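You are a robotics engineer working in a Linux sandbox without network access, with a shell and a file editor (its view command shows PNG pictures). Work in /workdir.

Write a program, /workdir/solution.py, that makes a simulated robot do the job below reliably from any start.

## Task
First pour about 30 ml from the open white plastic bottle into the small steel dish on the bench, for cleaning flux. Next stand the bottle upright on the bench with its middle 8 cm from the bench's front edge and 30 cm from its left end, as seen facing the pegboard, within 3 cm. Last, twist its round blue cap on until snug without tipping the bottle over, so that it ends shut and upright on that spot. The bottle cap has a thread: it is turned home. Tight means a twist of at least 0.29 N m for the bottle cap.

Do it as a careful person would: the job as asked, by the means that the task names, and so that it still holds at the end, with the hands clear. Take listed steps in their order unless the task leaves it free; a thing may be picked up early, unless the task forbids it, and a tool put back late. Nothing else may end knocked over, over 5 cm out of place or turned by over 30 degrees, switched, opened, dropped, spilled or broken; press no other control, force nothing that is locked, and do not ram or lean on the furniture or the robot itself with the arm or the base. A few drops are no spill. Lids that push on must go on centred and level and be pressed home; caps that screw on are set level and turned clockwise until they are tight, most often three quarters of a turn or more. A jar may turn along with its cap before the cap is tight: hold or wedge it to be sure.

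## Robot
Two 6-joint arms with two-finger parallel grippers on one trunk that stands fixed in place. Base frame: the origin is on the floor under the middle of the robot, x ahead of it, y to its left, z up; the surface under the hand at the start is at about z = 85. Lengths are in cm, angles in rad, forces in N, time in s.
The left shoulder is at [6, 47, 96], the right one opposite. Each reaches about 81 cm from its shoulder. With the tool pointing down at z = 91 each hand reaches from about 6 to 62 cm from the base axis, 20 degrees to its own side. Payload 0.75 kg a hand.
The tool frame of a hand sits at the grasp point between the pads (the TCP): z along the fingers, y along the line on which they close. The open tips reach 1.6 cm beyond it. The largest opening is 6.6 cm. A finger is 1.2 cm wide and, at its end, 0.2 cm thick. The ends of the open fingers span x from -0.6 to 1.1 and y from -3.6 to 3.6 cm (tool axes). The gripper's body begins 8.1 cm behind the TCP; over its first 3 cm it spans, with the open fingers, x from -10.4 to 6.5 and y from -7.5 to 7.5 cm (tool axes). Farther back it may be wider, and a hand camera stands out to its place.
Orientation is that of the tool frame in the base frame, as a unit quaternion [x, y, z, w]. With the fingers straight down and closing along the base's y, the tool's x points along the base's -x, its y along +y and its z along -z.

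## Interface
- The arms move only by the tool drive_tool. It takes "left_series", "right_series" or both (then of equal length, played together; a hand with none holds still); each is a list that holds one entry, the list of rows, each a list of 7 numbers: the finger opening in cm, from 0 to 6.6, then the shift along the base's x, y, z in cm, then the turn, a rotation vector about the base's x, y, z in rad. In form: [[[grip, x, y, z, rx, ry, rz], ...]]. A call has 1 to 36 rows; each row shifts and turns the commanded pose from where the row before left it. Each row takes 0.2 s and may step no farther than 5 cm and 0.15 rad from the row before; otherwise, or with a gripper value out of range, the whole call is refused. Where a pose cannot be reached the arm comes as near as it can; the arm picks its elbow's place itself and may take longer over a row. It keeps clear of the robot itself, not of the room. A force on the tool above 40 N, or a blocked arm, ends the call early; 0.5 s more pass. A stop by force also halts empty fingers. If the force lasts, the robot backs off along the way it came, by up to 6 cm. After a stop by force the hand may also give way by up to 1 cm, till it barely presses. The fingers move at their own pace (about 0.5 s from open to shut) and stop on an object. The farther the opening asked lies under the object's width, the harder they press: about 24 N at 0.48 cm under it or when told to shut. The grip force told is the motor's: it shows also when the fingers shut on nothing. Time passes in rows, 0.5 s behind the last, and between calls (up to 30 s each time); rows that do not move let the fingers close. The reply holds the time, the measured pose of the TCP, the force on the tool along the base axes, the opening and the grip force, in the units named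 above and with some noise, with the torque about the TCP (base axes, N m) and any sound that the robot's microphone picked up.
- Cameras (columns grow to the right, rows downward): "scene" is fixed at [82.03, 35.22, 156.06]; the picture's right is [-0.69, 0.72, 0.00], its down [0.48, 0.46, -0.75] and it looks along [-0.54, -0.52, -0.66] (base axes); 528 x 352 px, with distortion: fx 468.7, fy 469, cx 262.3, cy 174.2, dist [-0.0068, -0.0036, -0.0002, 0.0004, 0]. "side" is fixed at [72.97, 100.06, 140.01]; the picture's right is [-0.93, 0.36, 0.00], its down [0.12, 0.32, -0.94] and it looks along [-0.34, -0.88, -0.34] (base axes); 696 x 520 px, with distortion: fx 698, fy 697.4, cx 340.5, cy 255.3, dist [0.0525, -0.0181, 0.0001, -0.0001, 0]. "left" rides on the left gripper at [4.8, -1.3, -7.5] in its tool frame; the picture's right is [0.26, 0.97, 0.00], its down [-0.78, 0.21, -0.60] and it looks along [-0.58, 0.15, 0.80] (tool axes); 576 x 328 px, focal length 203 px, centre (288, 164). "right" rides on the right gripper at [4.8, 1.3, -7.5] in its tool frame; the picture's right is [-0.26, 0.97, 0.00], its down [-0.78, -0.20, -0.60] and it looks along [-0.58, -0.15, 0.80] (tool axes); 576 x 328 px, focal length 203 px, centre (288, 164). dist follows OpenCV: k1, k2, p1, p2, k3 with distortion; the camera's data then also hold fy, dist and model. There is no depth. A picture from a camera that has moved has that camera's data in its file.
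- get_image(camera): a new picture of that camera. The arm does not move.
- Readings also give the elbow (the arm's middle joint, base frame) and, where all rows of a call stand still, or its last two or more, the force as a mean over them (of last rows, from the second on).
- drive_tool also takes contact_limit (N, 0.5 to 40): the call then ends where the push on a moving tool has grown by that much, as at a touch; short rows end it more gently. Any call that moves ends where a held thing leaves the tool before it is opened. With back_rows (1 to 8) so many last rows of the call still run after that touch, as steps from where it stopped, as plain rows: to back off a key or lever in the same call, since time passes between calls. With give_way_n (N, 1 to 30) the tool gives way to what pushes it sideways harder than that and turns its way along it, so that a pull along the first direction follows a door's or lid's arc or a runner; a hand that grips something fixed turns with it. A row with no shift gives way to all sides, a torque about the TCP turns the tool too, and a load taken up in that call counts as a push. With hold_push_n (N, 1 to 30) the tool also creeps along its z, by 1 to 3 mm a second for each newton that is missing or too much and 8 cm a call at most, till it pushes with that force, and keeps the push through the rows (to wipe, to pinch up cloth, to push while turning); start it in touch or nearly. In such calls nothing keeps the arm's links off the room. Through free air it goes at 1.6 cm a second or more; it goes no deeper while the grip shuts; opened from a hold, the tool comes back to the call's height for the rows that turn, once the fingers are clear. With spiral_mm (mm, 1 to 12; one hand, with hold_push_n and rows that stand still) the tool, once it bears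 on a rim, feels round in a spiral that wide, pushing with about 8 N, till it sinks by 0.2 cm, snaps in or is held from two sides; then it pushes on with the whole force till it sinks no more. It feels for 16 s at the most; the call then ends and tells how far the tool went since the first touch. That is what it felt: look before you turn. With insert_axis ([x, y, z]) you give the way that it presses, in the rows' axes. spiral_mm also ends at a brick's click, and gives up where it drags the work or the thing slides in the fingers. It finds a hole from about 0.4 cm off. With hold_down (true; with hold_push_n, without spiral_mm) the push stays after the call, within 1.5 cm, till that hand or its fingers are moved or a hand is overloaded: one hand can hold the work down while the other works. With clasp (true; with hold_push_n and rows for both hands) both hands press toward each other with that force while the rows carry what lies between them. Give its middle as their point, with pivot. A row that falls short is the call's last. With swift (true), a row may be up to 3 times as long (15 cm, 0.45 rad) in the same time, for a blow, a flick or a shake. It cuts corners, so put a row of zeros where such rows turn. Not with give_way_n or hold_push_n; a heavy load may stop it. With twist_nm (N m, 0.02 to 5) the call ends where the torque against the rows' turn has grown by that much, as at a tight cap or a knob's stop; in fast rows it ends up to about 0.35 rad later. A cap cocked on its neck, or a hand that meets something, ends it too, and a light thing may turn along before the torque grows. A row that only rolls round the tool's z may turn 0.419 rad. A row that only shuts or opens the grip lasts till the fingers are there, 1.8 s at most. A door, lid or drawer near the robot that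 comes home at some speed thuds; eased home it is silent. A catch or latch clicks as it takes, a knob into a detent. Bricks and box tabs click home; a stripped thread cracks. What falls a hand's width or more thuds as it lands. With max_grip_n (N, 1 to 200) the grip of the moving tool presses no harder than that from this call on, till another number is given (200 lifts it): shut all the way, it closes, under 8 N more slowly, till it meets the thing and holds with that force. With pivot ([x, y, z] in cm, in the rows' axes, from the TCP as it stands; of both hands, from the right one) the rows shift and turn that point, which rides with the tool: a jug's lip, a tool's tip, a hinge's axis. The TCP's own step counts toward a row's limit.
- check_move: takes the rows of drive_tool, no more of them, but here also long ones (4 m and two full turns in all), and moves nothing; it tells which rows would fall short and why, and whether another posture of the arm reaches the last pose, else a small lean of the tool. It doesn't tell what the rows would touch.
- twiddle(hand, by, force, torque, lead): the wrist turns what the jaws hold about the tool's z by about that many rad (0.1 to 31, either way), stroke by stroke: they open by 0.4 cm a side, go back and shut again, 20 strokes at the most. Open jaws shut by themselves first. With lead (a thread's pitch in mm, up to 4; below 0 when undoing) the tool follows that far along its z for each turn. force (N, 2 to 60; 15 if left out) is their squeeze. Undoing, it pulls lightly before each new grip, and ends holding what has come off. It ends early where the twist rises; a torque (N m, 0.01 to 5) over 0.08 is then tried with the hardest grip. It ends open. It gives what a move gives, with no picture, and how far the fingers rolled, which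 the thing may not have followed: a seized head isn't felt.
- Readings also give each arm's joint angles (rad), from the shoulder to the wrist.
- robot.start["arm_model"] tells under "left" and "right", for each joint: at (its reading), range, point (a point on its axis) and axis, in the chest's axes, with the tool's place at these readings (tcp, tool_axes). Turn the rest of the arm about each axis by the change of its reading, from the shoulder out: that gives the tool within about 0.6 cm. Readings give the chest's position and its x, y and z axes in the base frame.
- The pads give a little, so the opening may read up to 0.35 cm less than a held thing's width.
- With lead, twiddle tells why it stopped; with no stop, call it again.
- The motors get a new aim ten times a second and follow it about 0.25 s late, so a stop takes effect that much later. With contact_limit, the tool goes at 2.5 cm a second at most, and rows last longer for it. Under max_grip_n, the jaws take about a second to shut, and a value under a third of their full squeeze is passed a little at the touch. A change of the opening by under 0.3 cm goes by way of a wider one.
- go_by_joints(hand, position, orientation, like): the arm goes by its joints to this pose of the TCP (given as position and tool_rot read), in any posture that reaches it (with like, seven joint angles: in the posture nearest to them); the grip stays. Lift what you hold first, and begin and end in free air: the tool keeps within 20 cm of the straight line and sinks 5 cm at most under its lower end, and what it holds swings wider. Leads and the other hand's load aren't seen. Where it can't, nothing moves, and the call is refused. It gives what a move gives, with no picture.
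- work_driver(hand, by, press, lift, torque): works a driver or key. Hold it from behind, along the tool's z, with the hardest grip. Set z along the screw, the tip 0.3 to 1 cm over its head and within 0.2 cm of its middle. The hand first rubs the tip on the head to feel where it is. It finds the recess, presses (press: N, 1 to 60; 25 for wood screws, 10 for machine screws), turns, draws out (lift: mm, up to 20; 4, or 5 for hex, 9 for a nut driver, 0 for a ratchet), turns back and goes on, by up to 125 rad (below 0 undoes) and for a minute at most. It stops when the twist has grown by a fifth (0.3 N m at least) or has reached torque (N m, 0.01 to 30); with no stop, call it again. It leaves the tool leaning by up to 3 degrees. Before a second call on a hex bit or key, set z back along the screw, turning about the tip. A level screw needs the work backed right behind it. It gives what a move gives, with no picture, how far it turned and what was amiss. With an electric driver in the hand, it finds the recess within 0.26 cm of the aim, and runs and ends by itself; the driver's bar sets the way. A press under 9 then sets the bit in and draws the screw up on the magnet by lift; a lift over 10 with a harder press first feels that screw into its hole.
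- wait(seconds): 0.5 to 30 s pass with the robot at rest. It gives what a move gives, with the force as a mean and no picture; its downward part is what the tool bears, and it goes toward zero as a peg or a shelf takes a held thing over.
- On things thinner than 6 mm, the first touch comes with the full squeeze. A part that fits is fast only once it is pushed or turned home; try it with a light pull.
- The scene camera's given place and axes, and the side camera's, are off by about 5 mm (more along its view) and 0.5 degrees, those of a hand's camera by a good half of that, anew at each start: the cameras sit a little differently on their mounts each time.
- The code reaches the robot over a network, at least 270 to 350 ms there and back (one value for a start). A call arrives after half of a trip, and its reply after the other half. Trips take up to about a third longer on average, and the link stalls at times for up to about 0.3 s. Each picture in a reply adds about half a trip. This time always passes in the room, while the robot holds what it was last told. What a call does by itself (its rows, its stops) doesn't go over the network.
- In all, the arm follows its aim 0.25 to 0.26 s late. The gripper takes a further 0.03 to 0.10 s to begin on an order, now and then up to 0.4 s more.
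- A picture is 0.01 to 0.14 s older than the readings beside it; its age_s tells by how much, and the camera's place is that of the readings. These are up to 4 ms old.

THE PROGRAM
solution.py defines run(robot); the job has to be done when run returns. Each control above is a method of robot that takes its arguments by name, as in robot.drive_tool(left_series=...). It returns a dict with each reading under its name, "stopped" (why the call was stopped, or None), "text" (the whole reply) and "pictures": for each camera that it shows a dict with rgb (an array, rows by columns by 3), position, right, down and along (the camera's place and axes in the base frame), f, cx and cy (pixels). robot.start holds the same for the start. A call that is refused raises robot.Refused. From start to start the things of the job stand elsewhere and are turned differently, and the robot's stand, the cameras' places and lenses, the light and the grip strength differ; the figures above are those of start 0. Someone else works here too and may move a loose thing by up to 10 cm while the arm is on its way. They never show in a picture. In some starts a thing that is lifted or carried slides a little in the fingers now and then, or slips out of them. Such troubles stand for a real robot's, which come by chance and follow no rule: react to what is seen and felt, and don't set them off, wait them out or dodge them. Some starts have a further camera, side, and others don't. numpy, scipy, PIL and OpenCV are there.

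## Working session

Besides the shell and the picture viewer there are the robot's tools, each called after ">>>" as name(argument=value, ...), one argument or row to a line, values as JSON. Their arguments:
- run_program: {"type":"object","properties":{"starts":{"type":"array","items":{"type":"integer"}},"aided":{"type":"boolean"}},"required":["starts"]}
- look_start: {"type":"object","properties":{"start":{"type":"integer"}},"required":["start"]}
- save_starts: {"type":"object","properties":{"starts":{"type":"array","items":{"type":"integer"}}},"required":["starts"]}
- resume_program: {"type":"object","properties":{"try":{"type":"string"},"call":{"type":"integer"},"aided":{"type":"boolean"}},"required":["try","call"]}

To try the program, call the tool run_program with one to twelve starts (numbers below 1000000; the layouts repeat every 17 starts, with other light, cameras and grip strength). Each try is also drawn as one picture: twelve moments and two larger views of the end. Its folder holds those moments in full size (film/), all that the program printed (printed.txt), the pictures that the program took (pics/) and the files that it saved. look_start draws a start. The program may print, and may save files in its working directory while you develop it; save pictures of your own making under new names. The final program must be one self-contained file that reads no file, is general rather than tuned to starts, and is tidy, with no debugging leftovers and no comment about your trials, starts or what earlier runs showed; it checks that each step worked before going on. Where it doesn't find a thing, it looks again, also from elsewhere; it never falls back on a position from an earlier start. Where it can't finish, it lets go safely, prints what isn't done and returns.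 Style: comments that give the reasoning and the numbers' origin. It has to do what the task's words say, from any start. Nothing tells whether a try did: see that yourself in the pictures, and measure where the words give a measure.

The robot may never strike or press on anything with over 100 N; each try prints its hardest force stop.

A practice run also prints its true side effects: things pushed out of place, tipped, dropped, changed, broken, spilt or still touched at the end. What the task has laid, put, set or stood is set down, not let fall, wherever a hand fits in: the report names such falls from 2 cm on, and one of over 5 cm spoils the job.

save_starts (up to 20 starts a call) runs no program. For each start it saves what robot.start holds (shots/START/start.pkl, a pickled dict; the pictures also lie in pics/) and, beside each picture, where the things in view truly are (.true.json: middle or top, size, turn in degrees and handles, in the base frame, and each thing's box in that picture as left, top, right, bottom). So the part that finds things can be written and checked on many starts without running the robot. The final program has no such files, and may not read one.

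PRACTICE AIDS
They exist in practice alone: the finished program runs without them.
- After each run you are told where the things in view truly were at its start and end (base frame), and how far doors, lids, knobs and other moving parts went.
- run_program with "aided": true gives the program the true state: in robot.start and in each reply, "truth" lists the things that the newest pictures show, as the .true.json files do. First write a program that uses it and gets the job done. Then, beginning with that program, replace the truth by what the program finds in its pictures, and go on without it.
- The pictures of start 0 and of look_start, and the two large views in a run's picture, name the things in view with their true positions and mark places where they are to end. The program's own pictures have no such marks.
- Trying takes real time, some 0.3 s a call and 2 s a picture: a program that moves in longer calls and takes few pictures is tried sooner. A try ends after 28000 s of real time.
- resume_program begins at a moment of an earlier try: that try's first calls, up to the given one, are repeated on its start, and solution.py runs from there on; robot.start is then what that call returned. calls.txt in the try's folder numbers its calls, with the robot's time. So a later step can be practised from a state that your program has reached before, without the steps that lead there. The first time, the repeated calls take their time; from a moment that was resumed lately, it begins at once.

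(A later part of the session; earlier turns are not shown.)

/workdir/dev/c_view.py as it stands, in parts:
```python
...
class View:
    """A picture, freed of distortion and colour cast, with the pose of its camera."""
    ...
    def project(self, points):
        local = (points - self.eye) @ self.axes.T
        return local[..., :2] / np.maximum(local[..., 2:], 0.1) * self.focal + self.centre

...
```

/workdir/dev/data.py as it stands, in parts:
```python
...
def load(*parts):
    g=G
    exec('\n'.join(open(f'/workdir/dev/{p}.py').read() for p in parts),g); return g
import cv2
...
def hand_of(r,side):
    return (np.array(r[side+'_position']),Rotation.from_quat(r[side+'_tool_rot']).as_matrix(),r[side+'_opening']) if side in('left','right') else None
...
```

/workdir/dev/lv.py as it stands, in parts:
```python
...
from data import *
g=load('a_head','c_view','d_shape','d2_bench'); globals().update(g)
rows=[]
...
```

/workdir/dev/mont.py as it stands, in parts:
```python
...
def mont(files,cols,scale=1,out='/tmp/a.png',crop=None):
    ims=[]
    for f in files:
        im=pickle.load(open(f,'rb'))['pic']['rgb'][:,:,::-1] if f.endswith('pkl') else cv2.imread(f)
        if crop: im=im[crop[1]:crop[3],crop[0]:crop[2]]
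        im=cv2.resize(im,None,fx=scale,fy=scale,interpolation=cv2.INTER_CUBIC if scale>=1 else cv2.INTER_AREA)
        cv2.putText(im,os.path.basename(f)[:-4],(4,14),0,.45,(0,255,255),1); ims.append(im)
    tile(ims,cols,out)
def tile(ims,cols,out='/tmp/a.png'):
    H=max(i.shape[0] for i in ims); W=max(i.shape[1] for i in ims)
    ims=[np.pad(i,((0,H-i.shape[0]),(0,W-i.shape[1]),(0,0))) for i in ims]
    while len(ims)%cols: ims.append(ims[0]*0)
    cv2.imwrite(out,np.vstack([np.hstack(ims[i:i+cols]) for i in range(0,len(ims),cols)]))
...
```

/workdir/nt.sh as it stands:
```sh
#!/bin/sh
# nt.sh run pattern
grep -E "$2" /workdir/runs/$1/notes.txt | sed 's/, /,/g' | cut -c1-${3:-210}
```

>>> run_program(
  starts=[13,1,6,7,11,15],
  aided=true,
)

```text
start 13: the program ran to its end; ended at 366 s after 206 calls; force stops 0; side effects: none; picture: runs/022_start13/film.png
truly, at the start (base frame, cm): alcohol bottle middle [41.3, 13.8, 91.4], turned -39.0 degrees; steel dish middle [29.0, 16.1, 86.6], turned -92.0 degrees; bench left end top [41.0, 10.0, 85.0], turned -90.0 degrees; bottle cap middle [30.0, -10.0, 85.8], turned -90.0 degrees; flux brush middle [49.2, 13.1, 86.0], turned -86.0 degrees; spare memory chip middle [50.2, -6.5, 85.8], turned -95.0 degrees; windowed chip middle [50.3, -12.2, 85.9], turned -92.0 degrees; chip tray middle [52.2, -10.0, 85.4], turned -90.0 degrees; tester socket lever middle [53.5, -21.1, 90.1], turned to 0.0 degrees (shut 0.0, open 85.0); spare memory chip middle [54.2, -6.5, 85.8], turned -86.0 degrees; windowed chip middle [54.1, -12.2, 85.9], turned -87.0 degrees; cartridge middle [60.9, 9.8, 86.0], turned -93.0 degrees; test key middle [54.2, -27.0, 87.8], slid to -0.0 (shut 0.0, open 0.2); memory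 chip tester middle [56.7, -24.0, 87.2], turned -90.0 degrees; block battery middle [60.1, -16.4, 85.8], turned -6.0 degrees; cartridge middle [60.9, 2.3, 86.0], turned -85.0 degrees
truly, at the end (base frame, cm): alcohol bottle middle [30.5, -0.3, 91.4], turned -79.0 degrees; steel dish middle [29.0, 16.1, 86.6], turned -92.0 degrees; bench left end top [41.0, 10.0, 85.0], turned -90.0 degrees; bottle cap middle [30.5, -0.3, 97.4], turned -79.0 degrees; tester socket lever middle [53.5, -21.1, 90.1], turned to 0.0 degrees (shut 0.0, open 85.0); test key middle [54.2, -27.0, 87.8], slid to -0.0 (shut 0.0, open 0.2); flux brush middle [49.2, 13.1, 86.0], turned -86.0 degrees; windowed chip middle [50.3, -12.2, 85.9], turned -92.0 degrees; memory chip tester middle [56.7, -24.0, 87.2], turned -90.0 degrees; windowed chip middle [54.1, -12.2, 85.9], turned -87.0 degrees; chip tray middle [52.2, -10.0, 85.4], turned -90.0 degrees; spare memory chip middle [50.2, -6.5, 85.8], turned -95.0 degrees
truly, parts that move: tester socket lever turns from 0 (shut) to 85 (open) degrees: 0 at the start, 0 to 0 on the way, 0 at the end; test key slides from 0 (shut) to 2 (open) mm: -0 at the start, -0 to -0 on the way, -0 at the end; eraser start key slides from 0 (shut) to 2 (open) mm: -0 at the start, -0 to -0 on the way, -0 at the end; eraser drawer slides from 0 (shut) to 85 (open) mm: 0 at the start, 0 to 0 on the way, 0 at the end
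Done: about 31 ml are poured, the bottle stands on its spot, and its cap is tight.

start 1: the program ran to its end; ended at 343 s after 187 calls; force stops 0; side effects: none; picture: runs/022_start1/film.png
truly, at the start (base frame, cm): alcohol bottle middle [41.1, 3.0, 91.4], turned -84.0 degrees; steel dish middle [42.1, 20.4, 86.6], turned 90.0 degrees; bench left end top [46.0, 5.0, 85.0], turned -90.0 degrees; bottle cap middle [35.0, -15.0, 85.8], turned -90.0 degrees; flux brush middle [54.2, 14.0, 86.0], turned -86.0 degrees; spare memory chip middle [55.2, -11.5, 85.8], turned -95.0 degrees; windowed chip middle [55.3, -17.2, 85.9], turned -92.0 degrees; chip tray middle [57.2, -15.0, 85.4], turned -90.0 degrees; spare memory chip middle [59.2, -11.5, 85.8], turned -86.0 degrees; windowed chip middle [59.1, -17.2, 85.9], turned -87.0 degrees; tester socket lever middle [58.5, -26.0, 90.1], turned to 0.0 degrees (shut 0.0, open 85.0); cartridge middle [65.9, 4.8, 86.0], turned -93.0 degrees; cartridge middle [65.9, -2.7, 86.0], turned -85.0 degrees
truly, at the end (base frame, cm): alcohol bottle middle [35.4, -5.6, 91.4], turned -86.0 degrees; steel dish middle [42.1, 20.4, 86.6], turned 90.0 degrees; bench left end top [46.0, 5.0, 85.0], turned -90.0 degrees; bottle cap middle [35.4, -5.6, 97.4], turned 21.0 degrees; tester socket lever middle [58.5, -26.0, 90.1], turned to 0.0 degrees (shut 0.0, open 85.0); windowed chip middle [55.3, -17.2, 85.9], turned -92.0 degrees; test key middle [59.2, -32.0, 87.8], slid to -0.0 (shut 0.0, open 0.2); flux brush middle [54.2, 14.0, 86.0], turned -86.0 degrees
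truly, parts that move: tester socket lever turns from 0 (shut) to 85 (open) degrees: 0 at the start, 0 to 0 on the way, 0 at the end; test key slides from 0 (shut) to 2 (open) mm: -0 at the start, -0 to -0 on the way, -0 at the end; eraser timer dial turns from 0 (shut) to 270 (open) degrees: 0 at the start, 0 to 0 on the way, 0 at the end
Done: about 30 ml are poured, the bottle stands on its spot, and its cap is tight.

start 6: the program ran to its end; ended at 790 s after 399 calls; force stops 7, the hardest at 48 N; side effects: none; picture: runs/022_start6/film.png
truly, at the start (base frame, cm): alcohol bottle middle [43.1, -7.4, 91.4], turned 122.0 degrees; steel dish middle [27.5, 5.8, 86.6], turned -124.0 degrees; bench left end top [41.0, 5.0, 85.0], turned -90.0 degrees; bottle cap middle [30.0, -15.0, 85.8], turned -90.0 degrees; tester socket lever middle [53.5, -26.0, 90.1], turned to 0.0 degrees (shut 0.0, open 85.0); windowed chip middle [50.3, -17.2, 85.9], turned -92.0 degrees; spare memory chip middle [50.2, -11.5, 85.8], turned -95.0 degrees; flux brush middle [53.0, 5.0, 86.0], turned -86.0 degrees; chip tray middle [52.2, -15.0, 85.4], turned -90.0 degrees; windowed chip middle [54.1, -17.2, 85.9], turned -87.0 degrees; spare memory chip middle [54.2, -11.5, 85.8], turned -86.0 degrees; test key middle [54.2, -32.0, 87.8], slid to -0.0 (shut 0.0, open 0.2); memory chip tester middle [56.8, -29.0, 87.2], turned -90.0 degrees; block battery middle [60.2, -21.4, 85.8], turned -6.0 degrees; cartridge middle [60.9, 4.8, 86.0], turned -93.0 degrees; block battery middle [62.0, -28.0, 88.8], turned -90.0 degrees
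truly, at the end (base frame, cm): alcohol bottle middle [30.1, -4.7, 91.4], turned 121.0 degrees; steel dish middle [27.5, 5.8, 86.6], turned -123.0 degrees; bench left end top [41.0, 5.0, 85.0], turned -90.0 degrees; bottle cap middle [30.0, -15.0, 85.8], turned -90.0 degrees; tester socket lever middle [53.5, -26.0, 90.1], turned to 0.0 degrees (shut 0.0, open 85.0); windowed chip middle [50.3, -17.2, 85.9], turned -92.0 degrees; spare memory chip middle [50.2, -11.5, 85.8], turned -95.0 degrees; memory chip tester middle [56.8, -29.0, 87.2], turned -90.0 degrees; chip tray middle [52.2, -15.0, 85.4], turned -90.0 degrees; windowed chip middle [54.1, -17.2, 85.9], turned -87.0 degrees; spare memory chip middle [54.2, -11.5, 85.8], turned -86.0 degrees
truly, parts that move: tester socket lever turns from 0 (shut) to 85 (open) degrees: 0 at the start, 0 to 0 on the way, 0 at the end; test key slides from 0 (shut) to 2 (open) mm: -0 at the start, -0 to -0 on the way, -0 at the end; eraser start key slides from 0 (shut) to 2 (open) mm: -0 at the start, -0 to -0 on the way, -0 at the end
Starting afresh: the right arm was stopped in row 6 (right hand): the force on the tool passed its limit at 44 N (the readings are from after the stop); the commanded pose is now the measured one
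Starting afresh: the right arm was stopped in row 6 (right hand): the force on the tool passed its limit at 40 N (the readings are from after the stop); the commanded pose is now the measured one
Starting afresh: the right arm was stopped in row 6 (right hand): the force on the tool passed its limit at 42 N (the readings are from after the stop); the commanded pose is now the measured one
Starting afresh: the right arm was stopped in row 6 (right hand): the force on the tool passed its limit at 40 N (the readings are from after the stop); the commanded pose is now the measured one
Starting afresh: the right arm was stopped in row 6 (right hand): the force on the tool passed its limit at 48 N (the readings are from after the stop); the commanded pose is now the measured one
Starting afresh: the right arm was stopped in row 6 (right hand): the force on the tool passed its limit at 42 N (the readings are from after the stop); the commanded pose is now the measured one
Starting afresh: the right arm was stopped in row 6 (right hand): the force on the tool passed its limit at 40 N (the readings are from after the stop); the commanded pose is now the measured one
Not done: twisting the cap tight

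start 7: the program ran to its end; ended at 751 s after 377 calls; force stops 7, the hardest at 43 N; side effects: none; picture: runs/022_start7/film.png
truly, at the start (base frame, cm): alcohol bottle middle [31.0, 5.3, 91.4], turned 117.0 degrees; steel dish middle [41.8, 14.0, 86.6], turned 7.0 degrees; bench left end top [41.0, 5.0, 85.0], turned -90.0 degrees; bottle cap middle [30.0, -15.0, 85.8], turned -90.0 degrees; flux brush middle [49.2, 12.1, 86.0], turned -86.0 degrees; spare memory chip middle [50.2, -11.5, 85.8], turned -95.0 degrees; windowed chip middle [50.3, -17.2, 85.9], turned -92.0 degrees; chip tray middle [52.2, -15.0, 85.4], turned -90.0 degrees; tester socket lever middle [53.5, -26.1, 90.1], turned to 0.0 degrees (shut 0.0, open 85.0); cartridge middle [60.9, 4.8, 86.0], turned -93.0 degrees; spare memory chip middle [54.2, -11.5, 85.8], turned -86.0 degrees; windowed chip middle [54.1, -17.2, 85.9], turned -87.0 degrees; cartridge middle [60.9, -2.7, 86.0], turned -85.0 degrees; test key middle [54.2, -32.0, 87.8], slid to -0.0 (shut 0.0, open 0.2); memory chip tester middle [56.7, -29.0, 87.2], turned -90.0 degrees; block battery middle [60.1, -21.4, 85.8], turned -6.0 degrees
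truly, at the end (base frame, cm): alcohol bottle middle [29.8, -5.4, 91.4], turned 116.0 degrees; steel dish middle [41.8, 14.0, 86.6], turned 7.0 degrees; bench left end top [41.0, 5.0, 85.0], turned -90.0 degrees; bottle cap middle [29.6, -15.7, 85.8], turned -84.0 degrees; tester socket lever middle [53.5, -26.1, 90.1], turned to 0.0 degrees (shut 0.0, open 85.0); test key middle [54.2, -32.0, 87.8], slid to -0.0 (shut 0.0, open 0.2); windowed chip middle [50.3, -17.2, 85.9], turned -92.0 degrees; spare memory chip middle [50.2, -11.5, 85.8], turned -95.0 degrees; memory chip tester middle [56.7, -29.0, 87.2], turned -90.0 degrees; flux brush middle [49.2, 12.1, 86.0], turned -86.0 degrees; chip tray middle [52.2, -15.0, 85.4], turned -90.0 degrees; windowed chip middle [54.1, -17.2, 85.9], turned -87.0 degrees; spare memory chip middle [54.2, -11.5, 85.8], turned -86.0 degrees
truly, parts that move: tester socket lever turns from 0 (shut) to 85 (open) degrees: 0 at the start, 0 to 0 on the way, 0 at the end; test key slides from 0 (shut) to 2 (open) mm: -0 at the start, -0 to -0 on the way, -0 at the end; eraser drawer slides from 0 (shut) to 85 (open) mm: 0 at the start, 0 to 0 on the way, 0 at the end
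Starting afresh: the right arm was stopped in row 1 (right hand): the force on the tool passed its limit at 42 N (the readings are from after the stop); the commanded pose is now the measured one
Starting afresh: the right arm was stopped in row 6 (right hand): the force on the tool passed its limit at 42 N (the readings are from after the stop); the commanded pose is now the measured one
Starting afresh: the right arm was stopped in row 6 (right hand): the force on the tool passed its limit at 42 N (the readings are from after the stop); the commanded pose is now the measured one
Starting afresh: the right arm was stopped in row 6 (right hand): the force on the tool passed its limit at 43 N (the readings are from after the stop); the commanded pose is now the measured one
Starting afresh: the right arm was stopped in row 6 (right hand): the force on the tool passed its limit at 41 N (the readings are from after the stop); the commanded pose is now the measured one
Starting afresh: the right arm was stopped in row 6 (right hand): the force on the tool passed its limit at 41 N (the readings are from after the stop); the commanded pose is now the measured one
Starting afresh: the right arm was stopped in row 1 (right hand): the force on the tool passed its limit at 40 N (the readings are from after the stop); the commanded pose is now the measured one
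Not done: twisting the cap tight

start 11: the program ran to its end; ended at 360 s after 203 calls; force stops 0; side effects: none; picture: runs/022_start11/film.png
truly, at the start (base frame, cm): alcohol bottle middle [41.5, 4.6, 91.4], turned 168.0 degrees; steel dish middle [29.9, 18.0, 86.6], turned -115.0 degrees; bench left end top [41.0, 5.0, 85.0], turned -90.0 degrees; bottle cap middle [30.0, -15.0, 85.8], turned -90.0 degrees; flux brush middle [49.2, 10.8, 86.0], turned -86.0 degrees; spare memory chip middle [50.2, -11.5, 85.8], turned -95.0 degrees; windowed chip middle [50.3, -17.2, 85.9], turned -92.0 degrees; chip tray middle [52.2, -15.0, 85.4], turned -90.0 degrees; tester socket lever middle [53.5, -26.1, 90.1], turned to 0.0 degrees (shut 0.0, open 85.0); spare memory chip middle [54.2, -11.5, 85.8], turned -86.0 degrees; windowed chip middle [54.1, -17.2, 85.9], turned -87.0 degrees; cartridge middle [60.9, 4.8, 86.0], turned -93.0 degrees; test key middle [54.2, -32.0, 87.8], slid to -0.0 (shut 0.0, open 0.2); memory chip tester middle [56.7, -29.0, 87.2], turned -90.0 degrees; block battery middle [60.1, -21.4, 85.8], turned -6.0 degrees; cartridge middle [60.9, -2.7, 86.0], turned -85.0 degrees
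truly, at the end (base frame, cm): alcohol bottle middle [30.3, -5.0, 91.4], turned 169.0 degrees; steel dish middle [29.9, 18.0, 86.6], turned -115.0 degrees; bench left end top [41.0, 5.0, 85.0], turned -90.0 degrees; bottle cap middle [30.3, -5.0, 97.4], turned 78.0 degrees; tester socket lever middle [53.5, -26.1, 90.1], turned to 0.0 degrees (shut 0.0, open 85.0); test key middle [54.2, -32.0, 87.8], slid to -0.0 (shut 0.0, open 0.2); windowed chip middle [50.3, -17.2, 85.9], turned -92.0 degrees; spare memory chip middle [50.2, -11.5, 85.8], turned -95.0 degrees; chip tray middle [52.2, -15.0, 85.4], turned -90.0 degrees; flux brush middle [49.2, 10.8, 86.0], turned -86.0 degrees; memory chip tester middle [56.7, -29.0, 87.2], turned -90.0 degrees; windowed chip middle [54.1, -17.2, 85.9], turned -87.0 degrees
truly, parts that move: tester socket lever turns from 0 (shut) to 85 (open) degrees: 0 at the start, 0 to 0 on the way, 0 at the end; test key slides from 0 (shut) to 2 (open) mm: -0 at the start, -0 to -0 on the way, -0 at the end; eraser drawer slides from 0 (shut) to 85 (open) mm: 0 at the start, 0 to 0 on the way, 0 at the end; eraser timer dial turns from 0 (shut) to 270 (open) degrees: 0 at the start, 0 to 0 on the way, 0 at the end; eraser start key slides from 0 (shut) to 2 (open) mm: -0 at the start, -0 to -0 on the way, -0 at the end
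Done: about 35 ml are poured, the bottle stands on its spot, and its cap is tight.

start 15: the program ran to its end; ended at 358 s after 201 calls; force stops 0; side effects: none; picture: runs/022_start15/film.png
truly, at the start (base frame, cm): alcohol bottle middle [32.3, 2.8, 91.4], turned 25.0 degrees; steel dish middle [30.5, 18.2, 86.6], turned 81.0 degrees; bench left end top [41.0, 5.0, 85.0], turned -90.0 degrees; bottle cap middle [30.0, -15.0, 85.8], turned -90.0 degrees; spare memory chip middle [50.2, -11.5, 85.8], turned -95.0 degrees; windowed chip middle [50.3, -17.2, 85.9], turned -92.0 degrees; flux brush middle [49.2, 7.9, 86.0], turned -86.0 degrees; chip tray middle [52.2, -15.0, 85.4], turned -90.0 degrees; tester socket lever middle [53.5, -26.1, 90.1], turned to 0.0 degrees (shut 0.0, open 85.0); spare memory chip middle [54.2, -11.5, 85.8], turned -86.0 degrees; windowed chip middle [54.1, -17.2, 85.9], turned -87.0 degrees; test key middle [54.2, -32.0, 87.8], slid to -0.0 (shut 0.0, open 0.2); memory chip tester middle [56.7, -29.0, 87.2], turned -90.0 degrees; block battery middle [60.1, -21.4, 85.8], turned -6.0 degrees; cartridge middle [60.9, -2.7, 86.0], turned -85.0 degrees; cartridge middle [60.9, 4.8, 86.0], turned -93.0 degrees
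truly, at the end (base frame, cm): alcohol bottle middle [29.8, -5.0, 91.4], turned 25.0 degrees; steel dish middle [30.5, 18.2, 86.6], turned 81.0 degrees; bench left end top [41.0, 5.0, 85.0], turned -90.0 degrees; bottle cap middle [29.8, -5.0, 97.4], turned 86.0 degrees; tester socket lever middle [53.5, -26.1, 90.1], turned to 0.0 degrees (shut 0.0, open 85.0); test key middle [54.2, -32.0, 87.8], slid to -0.0 (shut 0.0, open 0.2); windowed chip middle [50.3, -17.2, 85.9], turned -92.0 degrees; spare memory chip middle [50.2, -11.5, 85.8], turned -95.0 degrees; memory chip tester middle [56.7, -29.0, 87.2], turned -90.0 degrees; chip tray middle [52.2, -15.0, 85.4], turned -90.0 degrees; windowed chip middle [54.1, -17.2, 85.9], turned -87.0 degrees; flux brush middle [49.2, 7.9, 86.0], turned -86.0 degrees; spare memory chip middle [54.2, -11.5, 85.8], turned -86.0 degrees
truly, parts that move: tester socket lever turns from 0 (shut) to 85 (open) degrees: 0 at the start, 0 to 0 on the way, 0 at the end; test key slides from 0 (shut) to 2 (open) mm: -0 at the start, -0 to -0 on the way, -0 at the end
Done: about 30 ml are poured, the bottle stands on its spot, and its cap is tight.
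```

```bash
cd /workdir; for r in 6 7; do echo == $r; grep -n "TROUBLE" -B9 runs/022_start$r/notes.txt | sed 's/, /,/g' | cut -c1-190 | head -24; done; for r in 13 1 11 15; do ./nt.sh 022_start$r " pick"; done; cat dev/lg.py
```

```text
== 6
75-234 c133 p57  cap [30.4,-14.98,93.25] [30.36,-14.81,84.26] [0.92,-0.75] 0.94 <c [30.0,-15.0,85.8] t0 y-90>
76-239 c135 p58  cap [30.26,-15.03,92.31] [30.16,-14.68,84.33] [-1.32,-1.17] 0.9 <c [30.0,-15.0,85.8] t0 y-90>
77-239 c135 p58   calibrate [30.04,-14.98,85.94] [-0.83,1.16] [0.11,0.14] [-0.01,0.02,-0.25,-0.07,0.01,0.18,0.06,-0.03,0.02]
78-244 c137 p58    settle right [-0.02,0.1,-0.01] [-0.28,0.03,0.35]
79-244 c138 p59  cap [30.06,-15.08,87.95] [30.01,-14.94,84.13] [0.91,-0.17] 0.91 <c [30.0,-15.0,85.8] t0 y-90>
80-248 c140 p59    settle right [-0.01,-0.53,-0.71] [-1.21,0.71,0.1]
81-250 c141 p59    settle right [0.01,-0.41,-0.7] [-0.95,0.3,0.0]
82-252 c142 p59    settle right [-0.0,-0.39,-0.69] [-0.92,0.41,-0.0]
83-254 c143 p59   ! drive_tool stopped in row 6 (right hand): the force on the tool passed its limit at 44 N (the readings are from after the stop); the commanded pose is now the measured on
84:254 c143 p59 TROUBLE the right arm was stopped in row 6 (right hand): the force on the tool passed its limit at 44 N (the readings are from after the stop); the commanded pose is now the 
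--
123-369 c207 p82  pick [8.5] 0.1 2.33
124-373 c209 p83  cap [30.26,-15.34,93.11] [30.16,-14.98,84.24] [1.05,-0.22] 0.93 <c [30.0,-15.0,85.8] t0 y-90>
125-379 c211 p84  cap [30.0,-15.21,92.39] [30.16,-15.0,84.33] [-0.8,0.38] 0.9 <c [30.0,-15.0,85.8] t0 y-90>
126-379 c211 p84   calibrate [30.03,-15.01,85.91] [-0.08,0.99] [0.01,0.01] [-0.01,0.04,-0.22,-0.03,-0.02,0.14,0.0,0.01,-0.05]
127-383 c213 p84    settle right [-0.07,0.12,0.06] [0.01,0.31,-0.09]
128-383 c214 p85  cap [30.1,-15.13,87.85] [30.0,-14.96,84.12] [0.87,0.15] 0.91 <c [30.0,-15.0,85.8] t0 y-90>
129-387 c216 p85    settle right [-0.1,-0.6,-0.71] [-1.5,0.66,-0.22]
130-389 c217 p85    settle right [-0.02,-0.25,-0.67] [-0.81,0.56,0.01]
131-391 c218 p85   ! drive_tool stopped in row 6 (right hand): the force on the tool passed its limit at 40 N (the readings are from after the stop); the commanded pose is now the measured o
132:391 c218 p85 TROUBLE the right arm was stopped in row 6 (right hand): the force on the tool passed its limit at 40 N (the readings are from after the stop); the commanded pose is now the
--
149-444 c242 p93  pick [8.5] 0.1 2.22
150-449 c244 p94  cap [30.11,-15.3,93.24] [30.16,-14.96,84.22] [0.56,-0.68] 0.93 <c [30.0,-15.0,85.8] t0 y-90>
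== 7
72-226 c126 p52    settle right [-0.03,-0.02,0.01] [-0.3,0.28,0.21]
73-226 c127 p53  cap [29.84,-14.89,88.15] [29.78,-14.9,84.43] [1.0,-0.4] 0.92 <c [30.0,-15.0,85.8] t0 y-90>
74-230 c129 p53    settle right [-0.1,-0.23,-0.3] [-0.39,0.11,-0.14]
75-232 c130 p53    settle right [0.02,-0.14,-0.27] [-0.14,0.15,0.23]
76-234 c131 p53    settle right [0.02,-0.09,-0.29] [-0.53,0.03,-0.14]
77-236 c132 p53    settle right [-0.01,-0.1,-0.27] [-0.22,0.29,0.11]
78-238 c133 p53    settle right [0.02,-0.1,-0.27] [-0.47,0.25,-0.03]
79-238 c134 p54  cap [29.82,-14.82,86.6] [29.84,-14.94,84.43] [0.27,0.25] 0.9 <c [30.0,-15.0,85.8] t0 y-90>
80-240 c135 p54   ! drive_tool stopped in row 1 (right hand): the force on the tool passed its limit at 42 N (the readings are from after the stop); the commanded pose is now the measured on
81:240 c135 p54 TROUBLE the right arm was stopped in row 1 (right hand): the force on the tool passed its limit at 42 N (the readings are from after the stop); the commanded pose is now the 
--
103-310 c168 p65    settle right [-0.13,-0.2,-0.34] [-0.51,0.18,0.07]
104-312 c169 p65    settle right [0.04,-0.2,-0.32] [-0.4,0.13,-0.44]
105-314 c170 p65    settle right [0.04,-0.16,-0.32] [-0.25,0.19,-0.08]
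106-316 c171 p65    settle right [-0.03,-0.12,-0.31] [-0.41,0.39,-0.03]
107-318 c172 p65    settle right [-0.06,-0.08,-0.32] [-0.4,0.13,-0.18]
108-318 c173 p66  cap [29.76,-15.27,86.58] [29.77,-15.41,84.36] [0.13,-0.1] 0.9 <c [29.8,-15.4,85.8] t0 y-87>
109-321 c174 p66    settle right [-0.01,-0.13,-0.31] [-0.51,0.1,0.69]
110-323 c175 p66    settle right [-0.05,-0.11,-0.3] [-0.41,0.31,-0.18]
111-325 c176 p66   ! drive_tool stopped in row 6 (right hand): the force on the tool passed its limit at 42 N (the readings are from after the stop); the commanded pose is now the measured o
112:325 c176 p66 TROUBLE the right arm was stopped in row 6 (right hand): the force on the tool passed its limit at 42 N (the readings are from after the stop); the commanded pose is now the
--
133-389 c207 p77    settle right [0.0,-0.2,-0.31] [-0.64,0.38,0.05]
134-391 c208 p77    settle right [-0.09,-0.24,-0.31] [-0.17,0.04,-0.09]
238 c142 p62  pick [1.9,5,8.5] 2.0 0.9
238 c142 p62  pick [8.5] -0.1 3.21
157 c90 p42  pick [1.9,5,8.5] -2.6 17.29
157 c90 p42  pick [8.5] -0.9 14.22
238 c139 p60  pick [1.9,5,8.5] -1.6 1.86
238 c139 p60  pick [8.5] 0.1 4.05
211 c121 p52  pick [1.9,5,8.5] -1.4 1.64
211 c121 p52  pick [8.5] 0.3 3.18
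import sys,pickle,numpy as np
run,side,a,b=sys.argv[1],sys.argv[2],int(sys.argv[3]),int(sys.argv[4])
st,log=pickle.load(open(f'/workdir/runs/{run}/log.pkl','rb'))
for i,(n,kw,r) in list(enumerate(log))[a:b or None]:
    s=kw.get(side+'_series'); rows=np.array(s[0]) if s else None
    print(i,r['time_s'],n,'' if rows is None else (len(rows),rows[-1,0],rows[:,1:4].sum(0).round(2).tolist()),{k:v for k,v in kw.items() if 'series' not in k},'->',r[side+'_position'],'op',r[side+'_opening'],r[side+'_finger_force'],'F',r[side+'_wrist_force'],r['stopped'] or '',r.get('sound',''))
```

```bash
cd /workdir && for r in 022_start6 022_start7 022_start13 022_start1 022_start11 022_start15 021_start2 021_start3 021_start14; do echo == $r; ./nt.sh $r " pick \[1| pick -|calibrate| cap \[..\..*,8[678]|hold right" 170| head -5; done; python3 dev/lg.py 022_start6 right 134 141; cat dev/mont.py; rm -f /tmp/a.png; python3 dev/mont.py 2 1.25 runs/022_start6/p059*.pkl runs/022_start7/p054*.pkl
```

```text
== 022_start6
230 c131 p56  pick [1.9,5,8.5] -1.8 0.93
239 c135 p58   calibrate [30.04,-14.98,85.94] [-0.83,1.16] [0.11,0.14] [-0.01,0.02,-0.25,-0.07,0.01,0.18,0.06,-0.03,0.02]
369 c207 p82  pick [1.9,5,8.5] -1.6 1.12
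379 c211 p84   calibrate [30.03,-15.01,85.91] [-0.08,0.99] [0.01,0.01] [-0.01,0.04,-0.22,-0.03,-0.02,0.14,0.0,0.01,-0.05]
444 c242 p93  pick [1.9,5,8.5] -1.6 1.04
== 022_start7
211 c120 p50  pick [1.9,5,8.5] -1.6 1.88
221 c124 p52   calibrate [29.81,-14.91,86.16] [-0.69,3.04] [0.23,0.06] [-0.09,-0.02,0.01,-0.09,-0.02,0.17,0.11,-0.0,0.02]
291 c159 p62  pick [1.9,5,8.5] 1.8 3.26
301 c163 p64   calibrate [29.7,-15.32,86.08] [0.31,0.9] [0.05,-0.01] [-0.02,0.04,-0.18,0.0,-0.04,0.06,-0.01,0.03,0.03]
371 c198 p74  pick [1.9,5,8.5] 1.8 2.84
== 022_start13
238 c142 p62  pick [1.9,5,8.5] 2.0 0.9
249 c147 p64   calibrate [29.81,-9.55,86.77] [-3.55,-2.5] [-0.01,0.01] [0.1,-0.0,-0.44,-0.01,0.11,-0.1,-0.04,0.04,0.24]
262 c156 p67   hold right [0.03,0.04,1.93] [0.0,0.01,-1.0] 0.81 slid 0.05 <c [30.1,-10.0,85.8] t0 y-89>
264 c158 p68   hold right [0.04,0.05,1.91] [0.0,0.02,-1.0] 0.81 slid 0.03 <c [30.1,-9.9,87.1] t0 y-90>
266 c160 p69   hold right [0.04,0.05,1.85] [0.0,0.02,-1.0] 0.81 slid 0.08 <c [30.2,-9.9,87.9] t0 y-90>
== 022_start1
157 c90 p42  pick [1.9,5,8.5] -2.6 17.29
166 c94 p44   calibrate [35.16,-15.2,86.53] [-2.36,0.32] [0.22,0.25] [0.02,-0.02,-0.17,-0.12,-0.03,0.15,0.17,0.02,0.14]
184 c106 p47   hold right [-0.15,-0.15,2.0] [-0.0,0.01,-1.0] 0.83 slid 0.16 <c [35.1,-15.4,85.8] t0 y-88>
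186 c108 p48   hold right [-0.15,-0.17,1.98] [-0.0,0.01,-1.0] 0.82 slid 0.03 <c [34.9,-15.4,86.1] t1 y-88>
188 c110 p49   hold right [-0.14,-0.18,1.99] [-0.0,0.01,-1.0] 0.81 slid 0.03 <c [35.0,-15.4,87.2] t1 y-88>
== 022_start11
238 c139 p60  pick [1.9,5,8.5] -1.6 1.86
248 c143 p62   calibrate [30.05,-14.56,86.85] [0.81,2.97] [-0.05,-0.12] [-0.07,0.09,-0.27,0.04,-0.06,-0.0,0.02,0.03,0.05]
261 c152 p65   hold right [-0.09,-0.2,1.79] [-0.0,-0.0,-1.0] 0.83 slid 0.2 <c [30.1,-14.9,85.8] t0 y-90>
263 c154 p66   hold right [-0.08,-0.23,1.73] [0.0,-0.01,-1.0] 0.82 slid 0.07 <c [30.2,-14.8,87.4] t0 y-90>
265 c156 p67   hold right [-0.08,-0.2,1.79] [0.0,-0.01,-1.0] 0.81 slid 0.01 <c [30.2,-14.9,87.7] t0 y-90>
== 022_start15
211 c121 p52  pick [1.9,5,8.5] -1.4 1.64
222 c125 p54   calibrate [29.85,-14.87,86.72] [-1.73,1.46] [0.09,-0.11] [-0.03,0.01,-0.29,-0.08,-0.05,0.25,0.02,0.08,-0.1]
236 c135 p57   hold right [-0.12,-0.0,1.91] [0.0,-0.02,-1.0] 0.81 slid 0.07 <c [30.2,-14.9,85.9] t1 y-91>
238 c137 p58   hold right [-0.12,-0.04,1.88] [0.0,-0.03,-1.0] 0.8 slid 0.07 <c [30.0,-15.1,86.7] t2 y-91>
240 c139 p59   hold right [-0.1,-0.05,1.86] [0.01,-0.03,-1.0] 0.78 slid 0.09 <c [30.0,-15.2,87.7] t2 y-91>
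== 021_start2
179 c116 p49  pick -1.2 2.16
190 c120 p51   calibrate [29.58,-14.61,86.75] [-2.27,-1.9] [-0.18,0.1] [0.06,-0.01,-0.16,-0.05,0.02,0.39,-0.13,0.13,-0.44]
200 c128 p54   hold right [-0.15,0.02,1.92] [0.0,-0.0,-1.0] 0.81 slid 0.05 <c [29.9,-15.1,85.8] t0 y-90>
202 c130 p55   hold right [-0.17,0.01,1.9] [-0.0,-0.01,-1.0] 0.79 slid 0.03 <c [30.0,-15.0,87.1] t0 y-90>
204 c132 p56   hold right [-0.17,0.02,1.88] [0.0,-0.01,-1.0] 0.78 slid 0.04 <c [30.1,-15.0,87.8] t0 y-90>
== 021_start3
180 c115 p49  pick -2.6 2.81
188 c119 p51   calibrate [29.96,-15.69,87.12] [-1.07,-7.03] [-0.55,-0.09] [0.19,-0.07,0.13,-0.02,0.16,0.11,-0.24,-0.13,-0.48]
201 c128 p54   hold right [-0.02,-0.03,1.69] [-0.01,0.03,-1.0] 0.86 slid 0.05 <c [30.1,-15.2,85.9] t3 y-89>
203 c130 p55   hold right [-0.01,-0.05,1.68] [-0.01,0.04,-1.0] 0.86 slid 0.02 <c [30.2,-15.1,87.1] t3 y-90>
205 c132 p56   hold right [0.01,-0.02,1.69] [-0.01,0.04,-1.0] 0.85 slid 0.04 <c [30.2,-15.1,87.9] t2 y-90>
== 021_start14
278 c173 p69  pick -2.6 2.09
286 c177 p71   calibrate [29.16,-10.01,86.98] [-4.48,-4.1] [-0.01,-0.36] [0.09,-0.07,-0.21,0.04,0.02,0.08,-0.12,0.03,-0.06]
297 c185 p74   hold right [-0.0,0.07,1.82] [-0.01,0.03,-1.0] 0.85 slid 0.12 <c [30.1,-10.1,85.9] t2 y-90>
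298 c187 p75   hold right [0.03,0.01,1.78] [-0.01,0.04,-1.0] 0.83 slid 0.07 <c [30.0,-10.2,86.9] t2 y-91>
300 c189 p76   hold right [0.03,0.06,1.77] [-0.01,0.03,-1.0] 0.82 slid 0.06 <c [30.1,-10.1,87.9] t2 y-91>
134 401.3 drive_tool  {} -> [22.78, -30.07, 111.63] op 4.78 0.0 F [7.4, 6.8, 5.9]  
135 404.0 drive_tool  {} -> [22.75, -30.1, 111.61] op 4.78 0.0 F [6.4, 5.3, 4.1]  
136 405.9 drive_tool  {} -> [22.72, -30.11, 111.63] op 4.78 0.0 F [6.1, 5.1, 3.5]  
137 412.0 drive_tool  {} -> [22.68, -30.16, 111.62] op 4.78 0.0 F [3.8, 4.0, 1.3]  
138 417.9 drive_tool  {} -> [22.67, -30.2, 111.62] op 4.78 0.1 F [3.5, 3.2, 1.3]  
139 423.8 drive_tool  {} -> [22.65, -30.23, 111.64] op 4.78 0.0 F [3.0, 2.3, 1.7]  
140 426.6 drive_tool  {} -> [22.65, -30.24, 111.65] op 4.78 0.0 F [2.1, 2.7, 1.2]  
import sys,pickle,cv2,numpy as np,glob,os
def mont(files,cols,scale=1,out='/tmp/a.png',crop=None):
    ims=[]
    for f in files:
        im=pickle.load(open(f,'rb'))['pic']['rgb'][:,:,::-1] if f.endswith('pkl') else cv2.imread(f)
        if crop: im=im[crop[1]:crop[3],crop[0]:crop[2]]
        im=cv2.resize(im,None,fx=scale,fy=scale,interpolation=cv2.INTER_CUBIC if scale>=1 else cv2.INTER_AREA)
        cv2.putText(im,os.path.basename(f)[:-4],(4,14),0,.45,(0,255,255),1); ims.append(im)
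    tile(ims,cols,out)
def tile(ims,cols,out='/tmp/a.png'):
    H=max(i.shape[0] for i in ims); W=max(i.shape[1] for i in ims)
    ims=[np.pad(i,((0,H-i.shape[0]),(0,W-i.shape[1]),(0,0))) for i in ims]
    while len(ims)%cols: ims.append(ims[0]*0)
    cv2.imwrite(out,np.vstack([np.hstack(ims[i:i+cols]) for i in range(0,len(ims),cols)]))
if __name__=='__main__':
    a=sys.argv[1:]; crop=None
    if a[2].startswith('crop='): crop=list(map(int,a[2][5:].split(','))); a.pop(2)
    mont(a[2:],int(a[0]),float(a[1]),crop=crop,out=os.environ.get('OUT','/tmp/a.png'))
```

View /tmp/a.png

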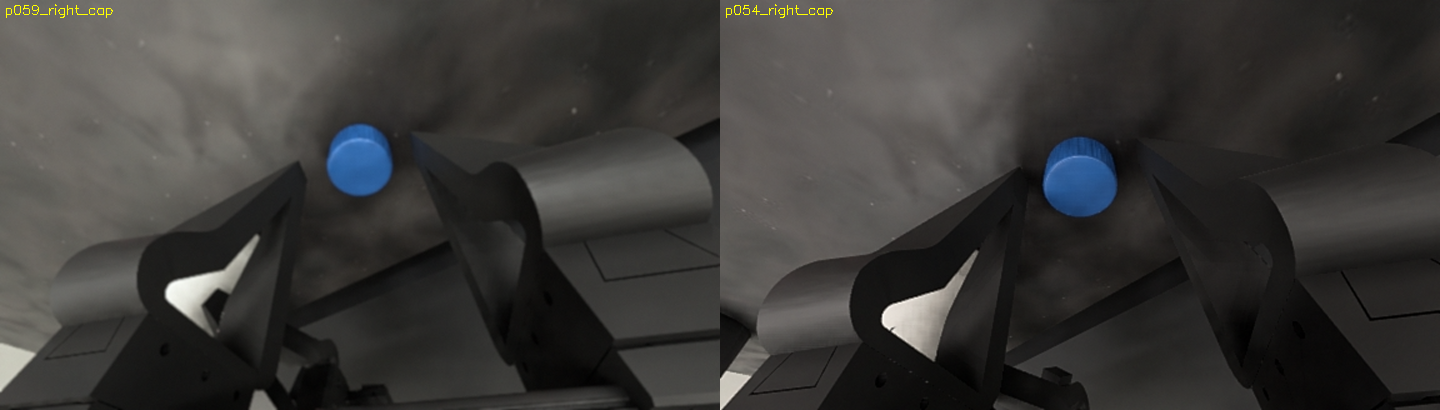

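```bash
cd /workdir && cat > dev/e16.py <<'EOF'
import sys; sys.path.insert(0,'/workdir/dev')
from data import *
g=load('a_head','c_view','d_shape','d2_bench'); globals().update(g)
import mont
ims=[]
for f in sys.argv[1:]:
    d=pickle.load(open(f,'rb')); h=hand_of(d['r'],'right'); v=View(d['pic'],h)
    im=cv2.resize(np.clip(d['pic']['rgb'][70:200,200:380,::-1]*1.8,0,255).astype(np.uint8),None,fx=2.7,fy=2.7,interpolation=cv2.INTER_CUBIC)
    for x in (-.6,0,1.1):
        for s in (-1,1):
            p=(v.project(h[0]+h[1]@[x,s*h[2]/2,1.6])-[200,70]+.5)*2.7; cv2.circle(im,tuple(int(a) for a in p),2,(0,0,255),-1)
    cv2.putText(im,f[5:22]+' f%.0f'%v.focal[0],(4,14),0,.5,(0,255,255),1); ims.append(im); print(f,((v.eye-h[0])@h[1]).round(2),h[0],h[2])
mont.tile(ims,3)
EOF
rm -f /tmp/a.png; python3 dev/e16.py runs/022_start6/p059*.pkl runs/022_start7/p053*.pkl runs/022_start13/p065*.pkl runs/022_start11/p063*.pkl runs/021_start3/p052*.pkl runs/021_start14/p072*.pkl
```

```text
runs/022_start6/p059_right_cap.pkl [ 4.9   1.15 -7.38] [ 30.06 -15.08  87.95] 4.8
runs/022_start7/p053_right_cap.pkl [ 4.95  1.36 -7.4 ] [ 29.84 -14.89  88.15] 4.81
runs/022_start13/p065_right_cap.pkl [ 4.89  1.34 -7.39] [29.85 -9.6  88.72] 4.81
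runs/022_start11/p063_right_cap.pkl [ 4.74  1.18 -7.34] [ 30.07 -14.49  89.09] 4.76
runs/021_start3/p052_right_cap.pkl [ 4.75  1.22 -7.39] [ 29.99 -15.73  89.16] 4.8
runs/021_start14/p072_right_cap.pkl [ 4.75  1.47 -7.43] [ 29.33 -10.06  88.96] 4.8
```

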